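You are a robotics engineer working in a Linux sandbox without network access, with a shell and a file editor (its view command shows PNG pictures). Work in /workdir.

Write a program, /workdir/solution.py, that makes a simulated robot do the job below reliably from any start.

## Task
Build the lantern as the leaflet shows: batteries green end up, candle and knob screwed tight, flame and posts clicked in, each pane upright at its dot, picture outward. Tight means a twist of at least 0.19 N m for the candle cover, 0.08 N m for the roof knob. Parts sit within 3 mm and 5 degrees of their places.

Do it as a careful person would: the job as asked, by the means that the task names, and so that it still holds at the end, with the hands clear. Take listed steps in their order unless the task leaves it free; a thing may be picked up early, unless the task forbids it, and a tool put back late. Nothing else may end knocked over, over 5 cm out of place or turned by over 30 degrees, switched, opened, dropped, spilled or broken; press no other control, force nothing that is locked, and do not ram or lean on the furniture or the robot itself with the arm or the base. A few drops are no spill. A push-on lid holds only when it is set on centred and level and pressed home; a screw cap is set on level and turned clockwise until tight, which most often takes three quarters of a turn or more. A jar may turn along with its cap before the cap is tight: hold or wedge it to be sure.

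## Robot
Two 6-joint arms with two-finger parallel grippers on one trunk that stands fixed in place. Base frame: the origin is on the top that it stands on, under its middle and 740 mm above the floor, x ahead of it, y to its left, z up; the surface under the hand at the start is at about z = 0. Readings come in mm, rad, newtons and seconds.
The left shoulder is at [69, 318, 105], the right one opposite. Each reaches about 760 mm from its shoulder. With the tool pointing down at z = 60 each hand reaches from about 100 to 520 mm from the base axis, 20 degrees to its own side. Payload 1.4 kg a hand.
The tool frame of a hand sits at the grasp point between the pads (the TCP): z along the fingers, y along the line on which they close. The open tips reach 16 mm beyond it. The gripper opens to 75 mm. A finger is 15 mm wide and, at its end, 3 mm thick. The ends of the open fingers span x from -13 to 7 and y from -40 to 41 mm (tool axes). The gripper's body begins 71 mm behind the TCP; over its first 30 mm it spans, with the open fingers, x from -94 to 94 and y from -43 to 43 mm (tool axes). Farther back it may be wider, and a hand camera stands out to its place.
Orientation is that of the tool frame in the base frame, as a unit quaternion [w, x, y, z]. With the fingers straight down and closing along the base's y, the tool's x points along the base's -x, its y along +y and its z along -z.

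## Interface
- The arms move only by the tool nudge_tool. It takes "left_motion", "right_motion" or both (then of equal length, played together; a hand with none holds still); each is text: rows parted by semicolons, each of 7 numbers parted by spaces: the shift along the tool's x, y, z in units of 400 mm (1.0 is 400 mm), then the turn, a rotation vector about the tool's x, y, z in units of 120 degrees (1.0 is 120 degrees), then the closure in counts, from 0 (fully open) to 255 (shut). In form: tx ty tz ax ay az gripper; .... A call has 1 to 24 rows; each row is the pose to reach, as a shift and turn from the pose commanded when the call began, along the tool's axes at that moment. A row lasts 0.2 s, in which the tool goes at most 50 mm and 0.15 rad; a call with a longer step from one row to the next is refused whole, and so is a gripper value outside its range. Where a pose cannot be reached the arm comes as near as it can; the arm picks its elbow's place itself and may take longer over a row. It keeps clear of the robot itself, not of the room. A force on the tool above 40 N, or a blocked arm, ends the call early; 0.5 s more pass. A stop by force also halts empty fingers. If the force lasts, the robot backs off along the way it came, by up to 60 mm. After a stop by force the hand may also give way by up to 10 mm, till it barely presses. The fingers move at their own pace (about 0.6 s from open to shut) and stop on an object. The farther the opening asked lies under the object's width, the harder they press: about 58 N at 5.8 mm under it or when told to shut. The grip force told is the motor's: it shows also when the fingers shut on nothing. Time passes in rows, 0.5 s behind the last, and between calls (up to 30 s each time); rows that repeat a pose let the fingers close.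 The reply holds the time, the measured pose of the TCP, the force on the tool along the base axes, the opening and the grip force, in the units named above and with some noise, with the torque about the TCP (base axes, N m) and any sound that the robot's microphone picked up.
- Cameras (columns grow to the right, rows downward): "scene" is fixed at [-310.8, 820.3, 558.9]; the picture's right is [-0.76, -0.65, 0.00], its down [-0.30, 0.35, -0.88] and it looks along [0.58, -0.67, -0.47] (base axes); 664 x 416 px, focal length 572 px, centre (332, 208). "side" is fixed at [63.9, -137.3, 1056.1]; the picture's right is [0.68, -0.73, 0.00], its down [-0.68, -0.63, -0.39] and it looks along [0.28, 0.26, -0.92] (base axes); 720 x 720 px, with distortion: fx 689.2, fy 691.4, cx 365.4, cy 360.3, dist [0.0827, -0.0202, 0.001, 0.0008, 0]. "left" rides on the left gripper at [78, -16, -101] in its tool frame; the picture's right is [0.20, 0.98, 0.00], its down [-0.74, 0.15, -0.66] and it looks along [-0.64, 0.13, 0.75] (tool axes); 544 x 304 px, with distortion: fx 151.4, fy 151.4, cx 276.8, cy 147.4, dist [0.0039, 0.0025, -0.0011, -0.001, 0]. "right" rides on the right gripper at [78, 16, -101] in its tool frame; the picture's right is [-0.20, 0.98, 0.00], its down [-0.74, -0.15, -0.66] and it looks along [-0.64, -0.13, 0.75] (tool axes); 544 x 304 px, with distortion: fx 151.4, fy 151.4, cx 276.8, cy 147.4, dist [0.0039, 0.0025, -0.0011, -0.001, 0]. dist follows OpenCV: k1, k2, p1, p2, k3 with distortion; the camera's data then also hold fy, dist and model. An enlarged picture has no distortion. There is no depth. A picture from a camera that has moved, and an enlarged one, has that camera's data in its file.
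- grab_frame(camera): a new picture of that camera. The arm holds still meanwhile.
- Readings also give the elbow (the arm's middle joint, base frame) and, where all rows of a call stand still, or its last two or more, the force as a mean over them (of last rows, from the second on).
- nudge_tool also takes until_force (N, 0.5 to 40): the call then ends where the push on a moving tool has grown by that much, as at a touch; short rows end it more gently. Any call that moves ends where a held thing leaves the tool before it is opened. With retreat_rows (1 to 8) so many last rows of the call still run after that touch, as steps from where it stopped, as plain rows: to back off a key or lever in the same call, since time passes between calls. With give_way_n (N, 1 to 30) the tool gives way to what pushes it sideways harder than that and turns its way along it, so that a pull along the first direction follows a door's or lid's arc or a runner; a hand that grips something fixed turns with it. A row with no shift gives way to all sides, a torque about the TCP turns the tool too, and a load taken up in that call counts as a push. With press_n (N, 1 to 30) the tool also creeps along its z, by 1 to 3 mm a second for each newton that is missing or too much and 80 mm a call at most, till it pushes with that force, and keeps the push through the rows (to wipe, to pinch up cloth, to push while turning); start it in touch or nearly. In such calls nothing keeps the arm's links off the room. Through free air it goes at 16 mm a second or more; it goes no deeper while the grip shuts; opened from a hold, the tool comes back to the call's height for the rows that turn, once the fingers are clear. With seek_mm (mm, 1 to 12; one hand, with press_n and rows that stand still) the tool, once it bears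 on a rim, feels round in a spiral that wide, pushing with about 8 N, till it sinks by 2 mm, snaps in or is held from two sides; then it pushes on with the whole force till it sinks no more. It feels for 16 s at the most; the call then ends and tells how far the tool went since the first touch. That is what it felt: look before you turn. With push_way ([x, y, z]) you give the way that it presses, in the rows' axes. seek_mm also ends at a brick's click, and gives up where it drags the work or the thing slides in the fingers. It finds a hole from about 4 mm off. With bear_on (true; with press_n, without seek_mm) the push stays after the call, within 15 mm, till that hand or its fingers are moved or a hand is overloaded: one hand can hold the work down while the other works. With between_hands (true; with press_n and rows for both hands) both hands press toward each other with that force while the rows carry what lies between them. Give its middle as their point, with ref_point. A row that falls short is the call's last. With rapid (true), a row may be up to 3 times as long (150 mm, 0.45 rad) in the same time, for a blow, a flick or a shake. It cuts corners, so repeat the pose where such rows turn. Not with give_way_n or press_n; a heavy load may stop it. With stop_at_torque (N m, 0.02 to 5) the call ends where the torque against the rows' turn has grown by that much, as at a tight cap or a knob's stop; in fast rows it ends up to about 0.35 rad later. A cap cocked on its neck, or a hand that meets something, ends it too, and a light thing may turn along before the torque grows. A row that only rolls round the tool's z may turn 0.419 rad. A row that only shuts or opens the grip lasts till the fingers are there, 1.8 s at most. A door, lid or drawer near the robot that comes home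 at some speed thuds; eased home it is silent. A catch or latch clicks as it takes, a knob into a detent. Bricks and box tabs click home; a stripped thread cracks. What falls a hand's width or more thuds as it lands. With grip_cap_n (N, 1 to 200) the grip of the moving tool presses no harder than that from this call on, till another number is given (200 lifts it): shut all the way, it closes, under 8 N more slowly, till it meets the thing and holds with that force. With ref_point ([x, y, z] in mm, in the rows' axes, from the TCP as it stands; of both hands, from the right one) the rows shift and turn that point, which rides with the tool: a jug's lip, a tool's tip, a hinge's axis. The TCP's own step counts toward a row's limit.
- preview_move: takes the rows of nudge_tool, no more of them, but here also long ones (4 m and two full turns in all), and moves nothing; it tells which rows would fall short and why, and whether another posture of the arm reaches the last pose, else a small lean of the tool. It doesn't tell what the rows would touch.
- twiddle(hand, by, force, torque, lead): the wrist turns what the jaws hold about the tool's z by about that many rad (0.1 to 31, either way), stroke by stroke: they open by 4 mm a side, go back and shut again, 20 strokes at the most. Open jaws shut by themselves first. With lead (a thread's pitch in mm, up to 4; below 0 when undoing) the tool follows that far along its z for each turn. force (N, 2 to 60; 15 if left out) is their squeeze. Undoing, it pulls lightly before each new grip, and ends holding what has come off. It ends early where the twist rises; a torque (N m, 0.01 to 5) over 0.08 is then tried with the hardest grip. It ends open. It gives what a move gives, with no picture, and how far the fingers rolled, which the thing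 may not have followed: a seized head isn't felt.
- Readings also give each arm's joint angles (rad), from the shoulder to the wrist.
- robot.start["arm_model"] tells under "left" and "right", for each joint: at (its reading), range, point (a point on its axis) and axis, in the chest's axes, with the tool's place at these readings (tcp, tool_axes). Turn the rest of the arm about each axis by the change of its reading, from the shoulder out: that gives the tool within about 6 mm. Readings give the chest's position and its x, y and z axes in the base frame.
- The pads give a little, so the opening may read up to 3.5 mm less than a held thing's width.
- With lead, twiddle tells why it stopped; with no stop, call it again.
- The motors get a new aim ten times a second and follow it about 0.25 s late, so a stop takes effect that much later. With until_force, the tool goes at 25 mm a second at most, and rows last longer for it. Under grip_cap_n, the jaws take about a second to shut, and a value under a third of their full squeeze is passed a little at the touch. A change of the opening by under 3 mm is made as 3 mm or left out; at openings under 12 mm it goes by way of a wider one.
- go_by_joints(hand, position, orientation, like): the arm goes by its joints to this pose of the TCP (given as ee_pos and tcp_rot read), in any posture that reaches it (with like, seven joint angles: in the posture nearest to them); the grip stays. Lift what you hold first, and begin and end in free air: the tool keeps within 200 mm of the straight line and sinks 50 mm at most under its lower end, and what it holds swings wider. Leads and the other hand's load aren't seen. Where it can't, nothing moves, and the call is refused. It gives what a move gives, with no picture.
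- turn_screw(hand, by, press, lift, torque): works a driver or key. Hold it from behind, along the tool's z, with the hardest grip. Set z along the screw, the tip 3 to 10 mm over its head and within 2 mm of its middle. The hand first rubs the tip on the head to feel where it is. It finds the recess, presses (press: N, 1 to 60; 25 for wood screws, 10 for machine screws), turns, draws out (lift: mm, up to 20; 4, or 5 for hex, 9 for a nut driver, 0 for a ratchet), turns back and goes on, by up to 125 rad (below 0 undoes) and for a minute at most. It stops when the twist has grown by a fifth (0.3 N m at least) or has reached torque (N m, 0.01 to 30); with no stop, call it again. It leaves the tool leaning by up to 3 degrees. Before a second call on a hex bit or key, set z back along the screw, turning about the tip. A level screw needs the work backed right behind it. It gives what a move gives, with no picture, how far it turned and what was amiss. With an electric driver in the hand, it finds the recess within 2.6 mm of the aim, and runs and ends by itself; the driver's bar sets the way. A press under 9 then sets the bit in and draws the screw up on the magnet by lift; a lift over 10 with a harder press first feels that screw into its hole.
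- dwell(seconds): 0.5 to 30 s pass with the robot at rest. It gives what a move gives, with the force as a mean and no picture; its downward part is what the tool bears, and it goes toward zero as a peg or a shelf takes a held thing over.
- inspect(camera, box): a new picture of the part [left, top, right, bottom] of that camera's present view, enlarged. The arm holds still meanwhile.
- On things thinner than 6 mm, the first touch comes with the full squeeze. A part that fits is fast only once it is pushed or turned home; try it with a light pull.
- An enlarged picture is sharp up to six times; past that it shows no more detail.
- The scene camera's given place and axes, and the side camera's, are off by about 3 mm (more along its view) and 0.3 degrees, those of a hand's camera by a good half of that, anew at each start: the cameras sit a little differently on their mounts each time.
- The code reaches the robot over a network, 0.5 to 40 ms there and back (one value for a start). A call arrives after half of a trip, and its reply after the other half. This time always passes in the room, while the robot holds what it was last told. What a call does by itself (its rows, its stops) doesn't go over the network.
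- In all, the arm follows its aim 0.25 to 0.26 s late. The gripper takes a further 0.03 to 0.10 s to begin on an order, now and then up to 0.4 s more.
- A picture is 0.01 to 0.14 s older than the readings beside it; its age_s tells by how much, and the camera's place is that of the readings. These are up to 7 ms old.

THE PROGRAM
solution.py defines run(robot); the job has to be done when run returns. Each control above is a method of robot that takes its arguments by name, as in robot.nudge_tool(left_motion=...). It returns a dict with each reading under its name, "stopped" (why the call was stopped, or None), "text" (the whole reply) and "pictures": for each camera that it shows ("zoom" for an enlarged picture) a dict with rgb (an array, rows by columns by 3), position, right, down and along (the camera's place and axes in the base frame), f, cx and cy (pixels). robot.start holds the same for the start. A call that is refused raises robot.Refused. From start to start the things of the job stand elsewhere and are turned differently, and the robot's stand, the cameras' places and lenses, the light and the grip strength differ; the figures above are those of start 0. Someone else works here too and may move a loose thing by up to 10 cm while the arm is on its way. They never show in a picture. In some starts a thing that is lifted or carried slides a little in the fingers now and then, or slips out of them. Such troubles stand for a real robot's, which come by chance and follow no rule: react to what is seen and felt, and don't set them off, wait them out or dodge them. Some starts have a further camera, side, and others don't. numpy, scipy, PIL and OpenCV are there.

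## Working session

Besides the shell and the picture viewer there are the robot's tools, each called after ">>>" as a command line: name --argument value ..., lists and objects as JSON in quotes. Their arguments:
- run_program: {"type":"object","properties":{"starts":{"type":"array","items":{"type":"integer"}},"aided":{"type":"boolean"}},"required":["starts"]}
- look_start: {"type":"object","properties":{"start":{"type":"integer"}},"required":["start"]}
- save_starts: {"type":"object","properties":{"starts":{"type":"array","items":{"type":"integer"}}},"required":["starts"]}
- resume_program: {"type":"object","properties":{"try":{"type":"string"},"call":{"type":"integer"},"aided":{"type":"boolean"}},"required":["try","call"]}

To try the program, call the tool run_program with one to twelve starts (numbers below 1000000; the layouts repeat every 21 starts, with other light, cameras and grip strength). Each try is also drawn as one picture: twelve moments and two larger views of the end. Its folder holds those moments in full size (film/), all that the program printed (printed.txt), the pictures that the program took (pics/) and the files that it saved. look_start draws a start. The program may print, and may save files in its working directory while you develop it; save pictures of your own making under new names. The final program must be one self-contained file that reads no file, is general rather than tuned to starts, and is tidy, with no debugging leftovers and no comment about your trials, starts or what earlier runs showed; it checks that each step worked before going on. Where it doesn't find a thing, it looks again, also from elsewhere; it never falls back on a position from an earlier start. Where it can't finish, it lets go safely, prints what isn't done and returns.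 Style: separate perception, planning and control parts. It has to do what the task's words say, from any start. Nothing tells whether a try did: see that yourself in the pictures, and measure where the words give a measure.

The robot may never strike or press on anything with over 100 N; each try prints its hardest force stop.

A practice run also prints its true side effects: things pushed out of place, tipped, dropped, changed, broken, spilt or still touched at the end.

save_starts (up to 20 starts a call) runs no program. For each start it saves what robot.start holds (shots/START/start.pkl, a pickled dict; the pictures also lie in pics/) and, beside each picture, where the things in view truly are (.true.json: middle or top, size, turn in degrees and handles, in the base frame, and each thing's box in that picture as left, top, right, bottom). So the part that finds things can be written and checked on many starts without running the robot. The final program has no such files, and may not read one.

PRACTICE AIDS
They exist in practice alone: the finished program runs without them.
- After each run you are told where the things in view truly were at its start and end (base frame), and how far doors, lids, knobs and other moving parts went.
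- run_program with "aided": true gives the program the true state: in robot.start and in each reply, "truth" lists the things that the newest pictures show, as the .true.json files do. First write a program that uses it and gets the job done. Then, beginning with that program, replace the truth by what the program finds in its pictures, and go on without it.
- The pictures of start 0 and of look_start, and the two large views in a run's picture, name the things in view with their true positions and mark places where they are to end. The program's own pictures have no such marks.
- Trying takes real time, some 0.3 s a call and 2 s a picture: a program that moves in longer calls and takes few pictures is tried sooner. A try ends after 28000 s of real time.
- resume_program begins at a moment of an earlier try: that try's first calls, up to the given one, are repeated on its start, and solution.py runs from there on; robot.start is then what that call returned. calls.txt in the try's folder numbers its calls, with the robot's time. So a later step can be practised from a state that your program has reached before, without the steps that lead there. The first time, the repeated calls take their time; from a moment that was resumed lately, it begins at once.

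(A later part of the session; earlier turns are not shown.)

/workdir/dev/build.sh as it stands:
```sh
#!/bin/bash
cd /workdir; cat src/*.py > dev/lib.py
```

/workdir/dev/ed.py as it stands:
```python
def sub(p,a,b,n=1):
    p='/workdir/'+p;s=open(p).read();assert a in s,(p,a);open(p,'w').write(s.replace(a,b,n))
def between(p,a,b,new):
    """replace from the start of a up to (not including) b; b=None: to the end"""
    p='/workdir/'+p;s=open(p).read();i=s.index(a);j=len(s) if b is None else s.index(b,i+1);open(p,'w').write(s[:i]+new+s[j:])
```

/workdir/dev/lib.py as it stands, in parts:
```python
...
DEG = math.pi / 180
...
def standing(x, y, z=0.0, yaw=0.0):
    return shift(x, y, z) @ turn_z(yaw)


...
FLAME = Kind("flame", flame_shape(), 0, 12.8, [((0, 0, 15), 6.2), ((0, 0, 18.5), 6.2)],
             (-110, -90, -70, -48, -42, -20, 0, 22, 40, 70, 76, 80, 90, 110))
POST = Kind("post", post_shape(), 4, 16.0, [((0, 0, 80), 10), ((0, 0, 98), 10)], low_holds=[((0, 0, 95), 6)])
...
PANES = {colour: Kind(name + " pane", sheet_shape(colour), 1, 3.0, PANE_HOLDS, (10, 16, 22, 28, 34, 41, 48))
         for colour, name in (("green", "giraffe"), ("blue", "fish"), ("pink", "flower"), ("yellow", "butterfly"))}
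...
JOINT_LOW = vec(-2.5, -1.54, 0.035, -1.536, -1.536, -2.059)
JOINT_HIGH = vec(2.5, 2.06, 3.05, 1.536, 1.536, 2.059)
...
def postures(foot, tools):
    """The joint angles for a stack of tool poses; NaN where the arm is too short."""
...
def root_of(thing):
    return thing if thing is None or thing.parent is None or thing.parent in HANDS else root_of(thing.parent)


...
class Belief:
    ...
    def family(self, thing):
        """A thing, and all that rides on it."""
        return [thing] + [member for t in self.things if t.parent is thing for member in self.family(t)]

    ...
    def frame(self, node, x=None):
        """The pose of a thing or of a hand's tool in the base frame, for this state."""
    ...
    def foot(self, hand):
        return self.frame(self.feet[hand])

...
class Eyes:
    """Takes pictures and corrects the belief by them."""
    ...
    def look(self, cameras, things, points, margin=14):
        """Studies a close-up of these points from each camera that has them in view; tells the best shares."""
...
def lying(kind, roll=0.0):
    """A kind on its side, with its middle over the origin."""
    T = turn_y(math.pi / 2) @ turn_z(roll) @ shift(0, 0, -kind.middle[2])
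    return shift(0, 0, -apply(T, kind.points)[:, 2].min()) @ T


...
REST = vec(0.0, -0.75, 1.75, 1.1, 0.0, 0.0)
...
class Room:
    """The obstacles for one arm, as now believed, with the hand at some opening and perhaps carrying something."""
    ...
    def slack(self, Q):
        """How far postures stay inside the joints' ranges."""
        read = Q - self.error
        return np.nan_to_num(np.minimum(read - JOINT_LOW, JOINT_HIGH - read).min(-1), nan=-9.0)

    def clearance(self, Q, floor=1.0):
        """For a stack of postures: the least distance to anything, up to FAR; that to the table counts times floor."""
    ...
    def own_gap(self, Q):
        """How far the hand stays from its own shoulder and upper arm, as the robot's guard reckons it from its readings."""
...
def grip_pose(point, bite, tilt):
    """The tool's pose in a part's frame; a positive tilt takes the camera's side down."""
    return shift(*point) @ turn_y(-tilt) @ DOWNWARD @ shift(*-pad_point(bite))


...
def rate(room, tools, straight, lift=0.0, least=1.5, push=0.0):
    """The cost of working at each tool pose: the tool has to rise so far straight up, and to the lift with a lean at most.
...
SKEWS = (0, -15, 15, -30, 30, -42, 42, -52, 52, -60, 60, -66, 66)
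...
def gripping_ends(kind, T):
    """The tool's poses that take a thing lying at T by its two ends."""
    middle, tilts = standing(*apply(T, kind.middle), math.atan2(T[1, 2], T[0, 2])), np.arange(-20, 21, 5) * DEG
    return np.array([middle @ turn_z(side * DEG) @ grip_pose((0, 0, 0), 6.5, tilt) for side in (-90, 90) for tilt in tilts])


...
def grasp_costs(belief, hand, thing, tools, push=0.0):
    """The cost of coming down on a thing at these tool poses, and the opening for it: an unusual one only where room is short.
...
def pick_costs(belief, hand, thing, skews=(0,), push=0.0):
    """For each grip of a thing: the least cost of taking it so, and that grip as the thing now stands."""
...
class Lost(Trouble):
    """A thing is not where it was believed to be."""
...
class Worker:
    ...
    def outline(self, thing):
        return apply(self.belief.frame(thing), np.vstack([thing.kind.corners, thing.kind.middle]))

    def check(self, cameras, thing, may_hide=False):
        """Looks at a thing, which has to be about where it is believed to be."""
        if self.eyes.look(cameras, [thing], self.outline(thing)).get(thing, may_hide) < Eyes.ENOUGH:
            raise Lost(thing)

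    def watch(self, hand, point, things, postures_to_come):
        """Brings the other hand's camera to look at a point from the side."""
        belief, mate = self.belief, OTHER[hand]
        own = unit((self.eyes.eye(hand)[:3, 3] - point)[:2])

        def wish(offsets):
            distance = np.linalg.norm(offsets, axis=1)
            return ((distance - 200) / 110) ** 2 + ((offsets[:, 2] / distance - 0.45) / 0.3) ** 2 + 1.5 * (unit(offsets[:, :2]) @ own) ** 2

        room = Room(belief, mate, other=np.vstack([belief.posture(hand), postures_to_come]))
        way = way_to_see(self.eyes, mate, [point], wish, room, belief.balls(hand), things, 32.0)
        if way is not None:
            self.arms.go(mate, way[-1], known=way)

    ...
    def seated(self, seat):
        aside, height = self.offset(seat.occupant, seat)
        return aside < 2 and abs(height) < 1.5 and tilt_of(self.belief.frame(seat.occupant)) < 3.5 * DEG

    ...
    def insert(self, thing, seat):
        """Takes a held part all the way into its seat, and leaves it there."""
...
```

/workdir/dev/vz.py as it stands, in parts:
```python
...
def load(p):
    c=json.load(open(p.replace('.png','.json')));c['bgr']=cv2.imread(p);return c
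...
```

>>> run_program --starts '[239,176,197,218]'

```text
start 239: the program ran to its end; ended at 328 s after 414 calls; force stops 0; side effects: none; picture: runs/065_start239/film.png
truly, at the start (base frame, mm): lantern base middle [254.0, -158.0, 19.0], turned 43.0 degrees; battery middle [436.0, -323.0, 25.0], turned -76.0 degrees; battery middle [172.0, -376.0, 25.0], turned -107.0 degrees; battery middle [371.0, -369.0, 25.0], turned 154.0 degrees; giraffe pane middle [285.0, 37.0, 60.0], turned -100.0 degrees; fish pane middle [389.0, 140.0, 60.0], turned -100.0 degrees; flower pane middle [310.0, 154.0, 60.0], turned -100.0 degrees; butterfly pane middle [368.0, 22.0, 60.0], turned -100.0 degrees; top frame middle [472.0, -466.0, 22.0], turned -90.0 degrees; lantern roof middle [465.0, -170.0, 35.0], turned 15.0 degrees; candle cover middle [376.0, -309.0, 31.0], turned -82.0 degrees; flame tip middle [142.0, -315.0, 6.0], turned -166.0 degrees; lantern post middle [559.0, 171.0, 71.0], turned -111.0 degrees; lantern post middle [540.0, 122.0, 71.0], turned -111.0 degrees; lantern post middle [522.0, 73.0, 71.0], turned -111.0 degrees; lantern post middle [503.0, 25.0, 71.0], turned -111.0 degrees
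truly, at the end (base frame, mm): lantern base middle [256.0, -154.0, 19.0], turned 27.0 degrees; battery middle [436.0, -323.0, 25.0], turned -76.0 degrees; battery middle [178.0, -386.0, 7.0], turned -150.0 degrees; battery middle [371.0, -369.0, 25.0], turned 154.0 degrees; giraffe pane middle [285.0, 37.0, 60.0], turned -100.0 degrees; fish pane middle [389.0, 140.0, 60.0], turned -100.0 degrees; flower pane middle [310.0, 154.0, 60.0], turned -100.0 degrees; butterfly pane middle [368.0, 22.0, 60.0], turned -100.0 degrees; top frame middle [472.0, -466.0, 22.0], turned -90.0 degrees; lantern roof middle [465.0, -170.0, 35.0], turned 15.0 degrees; candle cover middle [256.0, -154.0, 55.0], turned 109.0 degrees; flame tip middle [256.0, -154.0, 97.0], turned -12.0 degrees; lantern post middle [559.0, 171.0, 71.0], turned -111.0 degrees; lantern post middle [540.0, 122.0, 71.0], turned -111.0 degrees; lantern post middle [522.0, 73.0, 71.0], turned -111.0 degrees; lantern post middle [503.0, 25.0, 71.0], turned -111.0 degrees
The candle cover stands still under a twist of 0.63 N m.
Another go at the flame: the right hand was stopped: out of reach.
Another go at the flame: the flame cannot be brought to its seat from where it is.
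The lantern is built.

start 176: the program ran to its end; ended at 1214 s after 1285 calls; force stops 0; side effects: none; picture: runs/065_start176/film.png
truly, at the start (base frame, mm): lantern base middle [254.0, -158.0, 19.0], turned 43.0 degrees; battery middle [436.0, -323.0, 25.0], turned -76.0 degrees; battery middle [172.0, -376.0, 25.0], turned -107.0 degrees; battery middle [371.0, -369.0, 25.0], turned 154.0 degrees; giraffe pane middle [285.0, 37.0, 60.0], turned -100.0 degrees; fish pane middle [389.0, 140.0, 60.0], turned -100.0 degrees; flower pane middle [310.0, 154.0, 60.0], turned -100.0 degrees; butterfly pane middle [368.0, 22.0, 60.0], turned -100.0 degrees; top frame middle [472.0, -466.0, 22.0], turned -90.0 degrees; lantern roof middle [465.0, -170.0, 35.0], turned 15.0 degrees; candle cover middle [376.0, -309.0, 31.0], turned -82.0 degrees; flame tip middle [142.0, -315.0, 6.0], turned -166.0 degrees; lantern post middle [559.0, 171.0, 71.0], turned -111.0 degrees; lantern post middle [540.0, 122.0, 71.0], turned -111.0 degrees; lantern post middle [522.0, 73.0, 71.0], turned -111.0 degrees; lantern post middle [503.0, 25.0, 71.0], turned -111.0 degrees
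truly, at the end (base frame, mm): lantern base middle [211.0, -131.0, 19.0], turned -56.0 degrees; battery middle [212.0, -131.0, 49.0], turned -119.0 degrees; battery middle [202.0, -117.0, 49.0], turned -88.0 degrees; battery middle [221.0, -145.0, 49.0], turned 142.0 degrees; giraffe pane middle [171.0, -158.0, 79.0], turned -56.0 degrees; fish pane middle [239.0, -171.0, 79.0], turned 34.0 degrees; flower pane middle [252.0, -104.0, 79.0], turned 124.0 degrees; butterfly pane middle [185.0, -91.0, 79.0], turned -146.0 degrees; top frame middle [211.0, -131.0, 138.0], turned -57.0 degrees; lantern roof middle [211.0, -131.0, 170.0], turned 32.0 degrees; candle cover middle [211.0, -131.0, 55.0], turned 40.0 degrees; flame tip middle [211.0, -131.0, 97.0], turned 118.0 degrees; lantern post middle [225.0, -64.0, 77.0], turned 124.0 degrees; lantern post middle [198.0, -197.0, 77.0], turned 122.0 degrees; lantern post middle [278.0, -144.0, 77.0], turned 123.0 degrees; lantern post middle [145.0, -117.0, 77.0], turned 123.0 degrees
The candle cover stands still under a twist of 0.52 N m.
Another go at the flame: the flame is not where it was expected.
Another go at the flame: the right hand was stopped: out of reach.
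Another go at the fish pane: the fish pane is not where it was expected.
Another go at the fish pane: the fish pane is not where it was expected.
The knob stands still under a twist of 0.42 N m.
The lantern is built.

start 197: the program ran to its end; ended at 1137 s after 1202 calls; force stops 0; side effects: none; picture: runs/065_start197/film.png
truly, at the start (base frame, mm): lantern base middle [254.0, -158.0, 19.0], turned 43.0 degrees; battery middle [436.0, -323.0, 25.0], turned -76.0 degrees; battery middle [172.0, -376.0, 25.0], turned -107.0 degrees; battery middle [371.0, -369.0, 25.0], turned 154.0 degrees; giraffe pane middle [285.0, 37.0, 60.0], turned -100.0 degrees; fish pane middle [389.0, 140.0, 60.0], turned -100.0 degrees; flower pane middle [310.0, 154.0, 60.0], turned -100.0 degrees; butterfly pane middle [368.0, 22.0, 60.0], turned -100.0 degrees; top frame middle [472.0, -466.0, 22.0], turned -90.0 degrees; lantern roof middle [465.0, -170.0, 35.0], turned 15.0 degrees; candle cover middle [376.0, -309.0, 31.0], turned -82.0 degrees; flame tip middle [142.0, -315.0, 6.0], turned -166.0 degrees; lantern post middle [559.0, 171.0, 71.0], turned -111.0 degrees; lantern post middle [540.0, 122.0, 71.0], turned -111.0 degrees; lantern post middle [522.0, 73.0, 71.0], turned -111.0 degrees; lantern post middle [503.0, 25.0, 71.0], turned -111.0 degrees
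truly, at the end (base frame, mm): lantern base middle [209.0, -141.0, 19.0], turned -63.0 degrees; battery middle [209.0, -140.0, 49.0], turned -125.0 degrees; battery middle [201.0, -126.0, 49.0], turned -94.0 degrees; battery middle [216.0, -156.0, 49.0], turned 135.0 degrees; giraffe pane middle [166.0, -163.0, 79.0], turned -63.0 degrees; fish pane middle [231.0, -183.0, 79.0], turned 27.0 degrees; flower pane middle [252.0, -119.0, 79.0], turned 117.0 degrees; butterfly pane middle [187.0, -98.0, 79.0], turned -153.0 degrees; top frame middle [209.0, -141.0, 138.0], turned -64.0 degrees; lantern roof middle [209.0, -141.0, 170.0], turned 25.0 degrees; candle cover middle [209.0, -141.0, 55.0], turned 33.0 degrees; flame tip middle [209.0, -141.0, 97.0], turned 23.0 degrees; lantern post middle [230.0, -76.0, 77.0], turned 116.0 degrees; lantern post middle [188.0, -205.0, 77.0], turned 116.0 degrees; lantern post middle [273.0, -162.0, 77.0], turned 118.0 degrees; lantern post middle [145.0, -119.0, 77.0], turned 116.0 degrees
The candle cover stands still under a twist of 0.43 N m.
Another go at the fish pane: the fish pane is not where it was expected.
The knob stands still under a twist of 0.41 N m.
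The lantern is built.

start 218: the program ran to its end; ended at 1063 s after 1116 calls; force stops 0; side effects: none; picture: runs/065_start218/film.png
truly, at the start (base frame, mm): lantern base middle [254.0, -158.0, 19.0], turned 43.0 degrees; battery middle [436.0, -323.0, 25.0], turned -76.0 degrees; battery middle [172.0, -376.0, 25.0], turned -107.0 degrees; battery middle [371.0, -369.0, 25.0], turned 154.0 degrees; giraffe pane middle [285.0, 37.0, 60.0], turned -100.0 degrees; fish pane middle [389.0, 140.0, 60.0], turned -100.0 degrees; flower pane middle [310.0, 154.0, 60.0], turned -100.0 degrees; butterfly pane middle [368.0, 22.0, 60.0], turned -100.0 degrees; top frame middle [472.0, -466.0, 22.0], turned -90.0 degrees; lantern roof middle [465.0, -170.0, 35.0], turned 15.0 degrees; candle cover middle [376.0, -309.0, 31.0], turned -82.0 degrees; flame tip middle [142.0, -315.0, 6.0], turned -166.0 degrees; lantern post middle [559.0, 171.0, 71.0], turned -111.0 degrees; lantern post middle [540.0, 122.0, 71.0], turned -111.0 degrees; lantern post middle [522.0, 73.0, 71.0], turned -111.0 degrees; lantern post middle [503.0, 25.0, 71.0], turned -111.0 degrees
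truly, at the end (base frame, mm): lantern base middle [246.0, -141.0, 19.0], turned -75.0 degrees; battery middle [246.0, -141.0, 49.0], turned -137.0 degrees; battery middle [241.0, -125.0, 49.0], turned -107.0 degrees; battery middle [250.0, -157.0, 49.0], turned 122.0 degrees; giraffe pane middle [199.0, -154.0, 79.0], turned -75.0 degrees; fish pane middle [259.0, -187.0, 79.0], turned 15.0 degrees; flower pane middle [292.0, -128.0, 79.0], turned 105.0 degrees; butterfly pane middle [233.0, -95.0, 79.0], turned -165.0 degrees; top frame middle [246.0, -141.0, 138.0], turned -75.0 degrees; lantern roof middle [246.0, -141.0, 170.0], turned 14.0 degrees; candle cover middle [246.0, -141.0, 55.0], turned 20.0 degrees; flame tip middle [246.0, -141.0, 97.0], turned 67.0 degrees; lantern post middle [280.0, -82.0, 77.0], turned 106.0 degrees; lantern post middle [212.0, -200.0, 77.0], turned 104.0 degrees; lantern post middle [304.0, -175.0, 77.0], turned 105.0 degrees; lantern post middle [187.0, -107.0, 77.0], turned 105.0 degrees
The candle cover stands still under a twist of 0.52 N m.
The knob stands still under a twist of 0.50 N m.
The lantern is built.
```

```bash
cd /workdir && for d in runs/065_*; do echo "== $d"; sed -n '/DONE candle/,$p' $d/log.txt | grep "plan\|TROUBLE\|DONE\|miss\| w [23][0-9]\.[0-9] [1-9][0-9]" | cut -c1-150 | head -20; done
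```

```text
== runs/065_start176
     DONE candle cover [0.06 0.44]
     plan flame [('shift_over', 22.8)] ['right' '86']
     miss [-0.4  1.1  0.3]
  c382 t314.1 nudge_tool right rows1  pos [143.7, -323.0, 18.0] F [-0.7, -0.2, -0.2] M [0.01, 0.0, 0.01] w 25.2 56.6  
  c383 t314.9 nudge_tool right rows1  pos [143.7, -323.0, 18.0] F [0.3, -0.5, 0.6] M [-0.01, -0.01, -0.01] w 25.2 56.8  
     plan flame [('shift_over', 24.1)] ['right' '85']
     miss [ 0.6  0.2 -0.1]
     TROUBLE flame Lost('the flame is not where it was expected')
     plan flame [('shift_over', 19.2), ('pick', 36.9), ('slide', 37.4)] ['right' '80']
     TROUBLE flame Trouble('the right hand was stopped: out of reach')
     plan flame [('shift_over', 71.5)] ['right' '71']
     miss [0.2 0.2 0.5]
     plan flame [('pick', 4.7), ('slide', 5.2), ('shift_over', 11.6)] ['right' '76']
     miss [-0.   0.2  0.2]
     DONE flame [0.12 0.37]
     plan post 1 [('pick', 0.2)] ['left' '32']
     miss [-0.8  0.2 -0.3]
     DONE post 1 [0.29 0.56]
     plan post 2 [('pick', 0.2)] ['left' '32']
     miss [-1.   0.  -0.8]
== runs/065_start197
     DONE candle cover [0.1  0.43]
     plan flame [('shift_over', 22.9)] ['right' '86']
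     miss [-0.7  0.5 -0.4]
     plan flame [('shift_over', 20.2)] ['right' '78']
     miss [-0.3  0.8 -0.6]
     plan flame [('pick', 4.8), ('slide', 5.3), ('shift_over', 10.6)] ['right' '76']
     miss [0.2 0.5 0.4]
     DONE flame [0.34 0.3 ]
     plan post 1 [('pick', 0.2)] ['left' '32']
     miss [-1.  -0.6 -1.8]
     DONE post 1 [0.17 0.21]
     plan post 2 [('pick', 0.1)] ['left' '32']
     miss [ 0.3 -0.2 -0.5]
     DONE post 2 [0.11 0.22]
     plan post 3 [('pick', 0.2)] ['left' '32']
     miss [-0.2  0.3  0.9]
     DONE post 3 [0.17 0.26]
     plan post 4 [('pick', 0.5)] ['left' '42']
     miss [-0.9  0.6 -0.6]
     DONE post 4 [0.06 0.17]
== runs/065_start218
     DONE candle cover [0.05 0.48]
     plan flame [('shift_over', 22.8)] ['right' '86']
     miss [ 0.9  0.8 -0.8]
     plan flame [('pick', 6.6), ('slide', 7.1), ('shift_over', 13.6)] ['right' '76']
     miss [-0.8  0.6  0.2]
     DONE flame [0.62 0.25]
     plan post 1 [('pick', 0.2)] ['left' '32']
     miss [ 0.4 -0.  -0.3]
     DONE post 1 [0.11 0.29]
     plan post 2 [('pick', 0.1)] ['left' '32']
     miss [-0.2 -0.1  0.1]
     DONE post 2 [0.14 0.22]
     plan post 3 [('pick', 0.2)] ['left' '32']
     miss [-1.8 -1.6 -0.9]
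     DONE post 3 [0.12 0.19]
     plan post 4 [('pick', 0.6)] ['left' '42']
     miss [-1.4 -0.  -0.4]
     DONE post 4 [0.05 0.17]
     plan giraffe pane [('slide', 1.6)]
     miss [-0.8  0.2 -0.4]
== runs/065_start239
     DONE candle cover [0.12 0.48]
     plan flame [('shift_over', 64.3)] ['right' '86']
     miss [0.4 0.2 0.4]
  c234 t172.3 nudge_tool right rows1  pos [139.7, -319.9, 17.4] F [-0.1, 0.3, 1.5] M [-0.05, 0.02, -0.04] w 31.0 46.3  
  c235 t173.0 nudge_tool right rows1  pos [139.9, -319.8, 17.6] F [0.2, -0.5, 0.8] M [-0.05, -0.01, 0.03] w 31.0 57.9  
  c236 t173.7 nudge_tool right rows1  pos [139.9, -319.8, 17.6] F [0.4, 0.2, 1.2] M [-0.04, -0.02, 0.01] w 31.0 57.9  
     plan flame [('shift_over', 50.6)] ['right' '86']
     TROUBLE flame Trouble('the right hand was stopped: out of reach')
     plan flame [('shift_over', 57.0)] ['right' '84']
     miss [ 0.   0.7 -0.7]
  c256 t186.0 nudge_tool right rows1  pos [139.6, -317.4, 18.5] F [-0.9, -2.0, 3.1] M [-0.02, 0.0, 0.05] w 30.6 45.9  
  c257 t186.7 nudge_tool right rows1  pos [139.9, -317.3, 18.6] F [-0.4, -1.7, 0.2] M [0.0, -0.02, -0.01] w 30.2 57.0  
  c258 t187.4 nudge_tool right rows1  pos [139.9, -317.3, 18.6] F [0.1, 0.1, 0.0] M [-0.03, -0.01, -0.01] w 30.2 57.5  
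     plan flame [('shift_over', 29.1)] ['right' '84']
     miss [0.3 0.2 0.2]
  c271 t196.1 nudge_tool right rows1  pos [141.3, -319.8, 18.0] F [0.5, -0.9, -0.1] M [-0.02, -0.02, 0.03] w 24.8 37.8  
  c272 t197.3 nudge_tool right rows1  pos [141.4, -320.2, 18.0] F [1.2, 0.1, 0.4] M [-0.03, 0.0, -0.02] w 24.8 57.8  
     plan flame [('shift_over', 65.5)] ['right' '83']
     miss [-0.1  0.7  0.1]
     TROUBLE flame Stranded('the flame cannot be brought to its seat from where it is')
```

```bash
cd /workdir && ls runs/065_start176/cp runs/065_start197/cp runs/03[4-7]_start{155,176,197,218}/cp 2>/dev/null | head -30; for s in 176 197; do grep -B14 -A1 "TROUBLE fish" runs/065_start$s/log.txt | grep -v "^  c" | cut -c1-190; done
```

```text
runs/034_start155/cp:
415.pkl
754.pkl

runs/035_start176/cp:
327.pkl
360.pkl
398.pkl
404.pkl
408.pkl
414.pkl
420.pkl

runs/036_start197/cp:
356.pkl
384.pkl
392.pkl
400.pkl
409.pkl

runs/037_start218/cp:
347.pkl

runs/065_start176/cp:
399.pkl
427.pkl
764.pkl
792.pkl

runs/065_start197/cp:
  v0755_296 left f225 base:1.00 post:0.84 post:1.00 post:1.00 post:0.82 n [2, 34, 61, 14, 32, 28] chi 2.0
  v0756_297 right f529 fish pane:0.67 base:1.00 post:0.98 post:0.96 n [9, 23, 5, 65, 51, 0] chi 3.7
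     push 3 [ 1.26 -0.05] False 1
  v0760_298 left f411 fish pane:1.00 post:0.78 post:0.91 post:0.85 n [17, 5, 37, 34, 41, 0] chi 0.5
  v0761_299 right f529 fish pane:1.00 base:1.00 post:0.89 post:0.95 post:0.96 n [18, 23, 28, 65, 51, 0] chi 0.8
     again fish pane 0.526647981240762 [ 0.18 -1.79]
     TROUBLE fish pane Lost('the fish pane is not where it was expected')
check:2436 < straddle:2520 < grasp:2536 < refit:2717 < advance:3112 < complete:3047
--
     sight base 0.77 322 [ 215.95 -139.45   -0.  ]
     sight bar 0.46 51 [332.07 426.87   0.01]
     sight bar 0.31 54 [265.51 462.66  -0.  ]
     bearings  ['roof', 'base'] [76.35 85.55] [ 81 197] 6.3
     sight roof 0.76 81 [ 468.72 -173.54    0.28]
     sight base 0.86 197 [ 216.09 -139.47   -0.  ]
  v0790_300 right f385 fish pane:0.94 base:1.00 n [18, 39] chi 9.2
     again fish pane 0.7747707458013188 [ 0.15 -1.84]
     TROUBLE fish pane Lost('the fish pane is not where it was expected')
check:2436 < straddle:2520 < grasp:2536 < refit:2717 < advance:3112 < complete:3047
  v0693_284 left f349 post:0.71 post:0.91 post:0.97 n [1, 6, 45, 11, 33, 0] chi 1.3
  v0694_285 right f518 base:1.00 post:0.95 post:0.94 n [4, 20, 3, 65, 51, 0] chi 3.2
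     push 3 [ 2.85 -0.76] False 2
  v0698_286 left f409 fish pane:1.00 post:0.83 post:0.94 post:0.90 n [18, 5, 35, 32, 41, 0] chi 0.4
  v0699_287 right f518 fish pane:1.00 base:1.00 post:0.93 post:0.94 post:0.88 n [18, 20, 29, 65, 51, 0] chi 0.7
     again fish pane 0.43371405475771146 [ 0.18 -1.64]
     TROUBLE fish pane Lost('the fish pane is not where it was expected')
check:2436 < straddle:2520 < grasp:2536 < refit:2717 < advance:3112 < complete:3047
```

```bash
cd /workdir && python - <<'E'
import sys,re;sys.path.insert(0,'dev')
from ed import sub,between
between('src/k_skills.py','    def check(self','    def watch(','''    def check(self, cameras, thing, may_hide=False):
        """Looks at a thing, which has to be about where it is believed to be; a pane in the lantern may show by its posts alone."""
        posts = [t for t in self.belief.family(root_of(thing)) if t.kind is POST and thing.kind in PANES.values()]
        shares = self.eyes.look(cameras, [thing] + posts, self.outline(thing))
        if shares.get(thing, max(shares.values(), default=may_hide)) < Eyes.ENOUGH:
            raise Lost(thing)

''')
sub('src/k_skills.py',"aside < 2 and abs(height) < 1.5 and","aside < 2 and -3 < height < 1.5 and")
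E
dev/build.sh; cat > /tmp/t1.py <<'E'
import sys,os;sys.path.insert(0,'/workdir/dev');os.chdir('/tmp/w')
import lib,harness,numpy as np
from lib import *
belief,seat=harness.load('/workdir/runs/065_start176/cp/399.pkl')
f=[t for t in belief.things if t.kind is FLAME][0];print(belief.frame(f).round(2),belief.foot('right')[:3,3], JOINT_LOW,JOINT_HIGH)
T=standing(142,-315,0,14*DEG)@lying(FLAME);f.local=T
ends=gripping_ends(FLAME,T);room=Room(belief,'right',50,other=REST)
print(grasp_costs(belief,'right',f,ends))
Q=postures(room.foot,ends);print(np.column_stack([Q,room.slack(Q),room.clearance(np.nan_to_num(Q)),room.own_gap(np.nan_to_num(Q))]))
print(pick_costs(belief,'right',f,SKEWS)[0])
for yaw in range(0,360,10):
    tools=np.array([standing(142,-315,6.3,yaw*DEG)@grip_pose((0,0,0),6.2,t*DEG) for t in range(-30,31,5)])
    print(yaw,rate(Room(belief,'right',50,ignore=[f],other=REST),tools,16,36).round())
E
python /tmp/t1.py | grep -v "^[0-9]* \[inf inf inf inf inf inf inf inf inf inf inf inf inf\]"
```

```text
[[   0.      0.17    0.99  124.82]
 [   0.      0.99   -0.17 -315.33]
 [  -1.      0.      0.      6.35]
 [   0.      0.      0.      1.  ]] [  71.55 -302.08   -0.63] [-2.5  -1.54  0.04 -1.54 -1.54 -2.06] [2.5  2.06 3.05 1.54 1.54 2.06]
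(array([inf, inf, inf, inf, inf, inf, inf, inf, inf, inf, inf, inf, inf, inf, inf, inf, inf, inf]), np.float64(50.7))
[[ -0.85  -0.23   2.6    1.09  -0.14   0.45   0.46   0.58   2.62]
 [ -0.81  -0.35   2.63   1.1   -0.11   0.51   0.43  -3.49  -3.49]
 [ -0.75  -0.46   2.66   1.1   -0.08   0.57   0.4   -9.42  -9.42]
 [ -0.67  -0.57   2.68   1.11  -0.04   0.65   0.38 -15.09 -15.09]
 [ -0.58  -0.67   2.7    1.13   0.01   0.74   0.36 -20.34 -20.34]
 [ -0.46  -0.76   2.71   1.15   0.08   0.86   0.35 -25.02 -25.02]
 [ -0.31  -0.84   2.72   1.18   0.16   1.01   0.34 -28.87 -28.87]
 [ -0.13  -0.88   2.73   1.21   0.25   1.19   0.33 -31.63 -31.63]
 [  0.09  -0.89   2.74   1.26   0.35   1.41   0.3  -32.99 -32.99]
 [  1.06  -0.51   2.76   1.17   0.22  -0.73   0.3  -27.93 -27.93]
 [  0.96  -0.63   2.76   1.2    0.18  -0.84   0.3  -29.5  -29.5 ]
 [  0.82  -0.73   2.76   1.22   0.13  -0.99   0.3  -29.81 -29.81]
 [  0.65  -0.81   2.75   1.25   0.07  -1.16   0.3  -32.02 -32.02]
 [  0.45  -0.86   2.75   1.27  -0.01  -1.36   0.29 -34.61 -34.61]
 [  0.23  -0.87   2.74   1.29  -0.09  -1.59   0.26 -35.57 -35.57]
 [ -0.    -0.84   2.72   1.32  -0.17  -1.82   0.24 -34.78 -34.78]
 [ -0.21  -0.77   2.71   1.34  -0.23  -2.03   0.02 -34.01 -34.01]
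 [ -0.38  -0.68   2.69   1.36  -0.27  -2.22  -0.17 -34.7  -34.7 ]]
[  inf   inf   inf   inf   inf   inf   inf   inf   inf 45.41 17.85 17.62   inf   inf   inf   inf   inf   inf   inf   inf   inf   inf   inf 45.41 17.85 17.62   inf   inf]
280 [36. inf inf inf inf inf inf inf inf inf inf inf inf]
290 [36. 33. 29. inf inf inf inf inf inf inf inf inf inf]
300 [36. 33. 29.  3. 42. inf inf inf inf inf inf inf inf]
310 [inf inf 29.  3.  3. inf inf inf inf inf inf inf inf]
```

```bash
cd /workdir && ls && wc -l src/*.py && cat dev/build.sh && cat dev/drops.txt && ls runs | tail -8
```

```text
dev
log.txt
pics
runs
shots
solution.py
src
start0
view
   163 src/a_geometry.py
   185 src/b_shape.py
   123 src/c_parts.py
   166 src/d_robot.py
   288 src/e_fit.py
   234 src/f_belief.py
   179 src/g_eyes.py
   339 src/h_find.py
   533 src/i_plan.py
   196 src/j_control.py
   466 src/k_skills.py
   112 src/l_scout.py
   201 src/m_job.py
  3185 total
#!/bin/bash
cd /workdir; cat src/*.py > dev/lib.py
{239: ['cover', 'flame'], 8: ['cover', 'flame'], 29: ['cover', 'flame'], 50: ['cover', 'flame'], 71: ['cover', 'flame'], 92: ['cover', 'flame']}
062_start231
062_start239
063_start213
064_start213
065_start176
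065_start197
065_start218
065_start239
```

```bash
cd /workdir && grep -n "endwise\|gripping_ends\|span_of\|square_up" src/*.py
```

```text
src/i_plan.py:314:def gripping_ends(kind, T):
src/i_plan.py:320:def endwise(grips):
src/i_plan.py:324:def span_of(kind, grips):
src/i_plan.py:326:    return kind.high[2] - kind.low[2] if endwise(grips) else kind.width
src/i_plan.py:336:    for opening in np.minimum(span_of(thing.kind, inverse(belief.frame(thing)) @ tools) + vec(18, 9, 25), FULL_OPENING):
src/i_plan.py:447:            ends = gripping_ends(kind, T)
src/i_plan.py:448:            offers.append((grasp_costs(belief, hand, thing, ends)[0] + 7, inverse(T) @ ends, [gripping_ends(kind, A) for A in attitudes]))
src/k_skills.py:137:        if abs(self.belief.opening[hand] - span_of(thing.kind, grip) + 1.5) > 3.5:
src/k_skills.py:354:    def square_up(self, thing, hand, grip):
src/k_skills.py:366:        if abs(grip[2, 1]) > 0.55 and not endwise(grip):
src/k_skills.py:367:            return self.square_up(thing, hand, grip)
```

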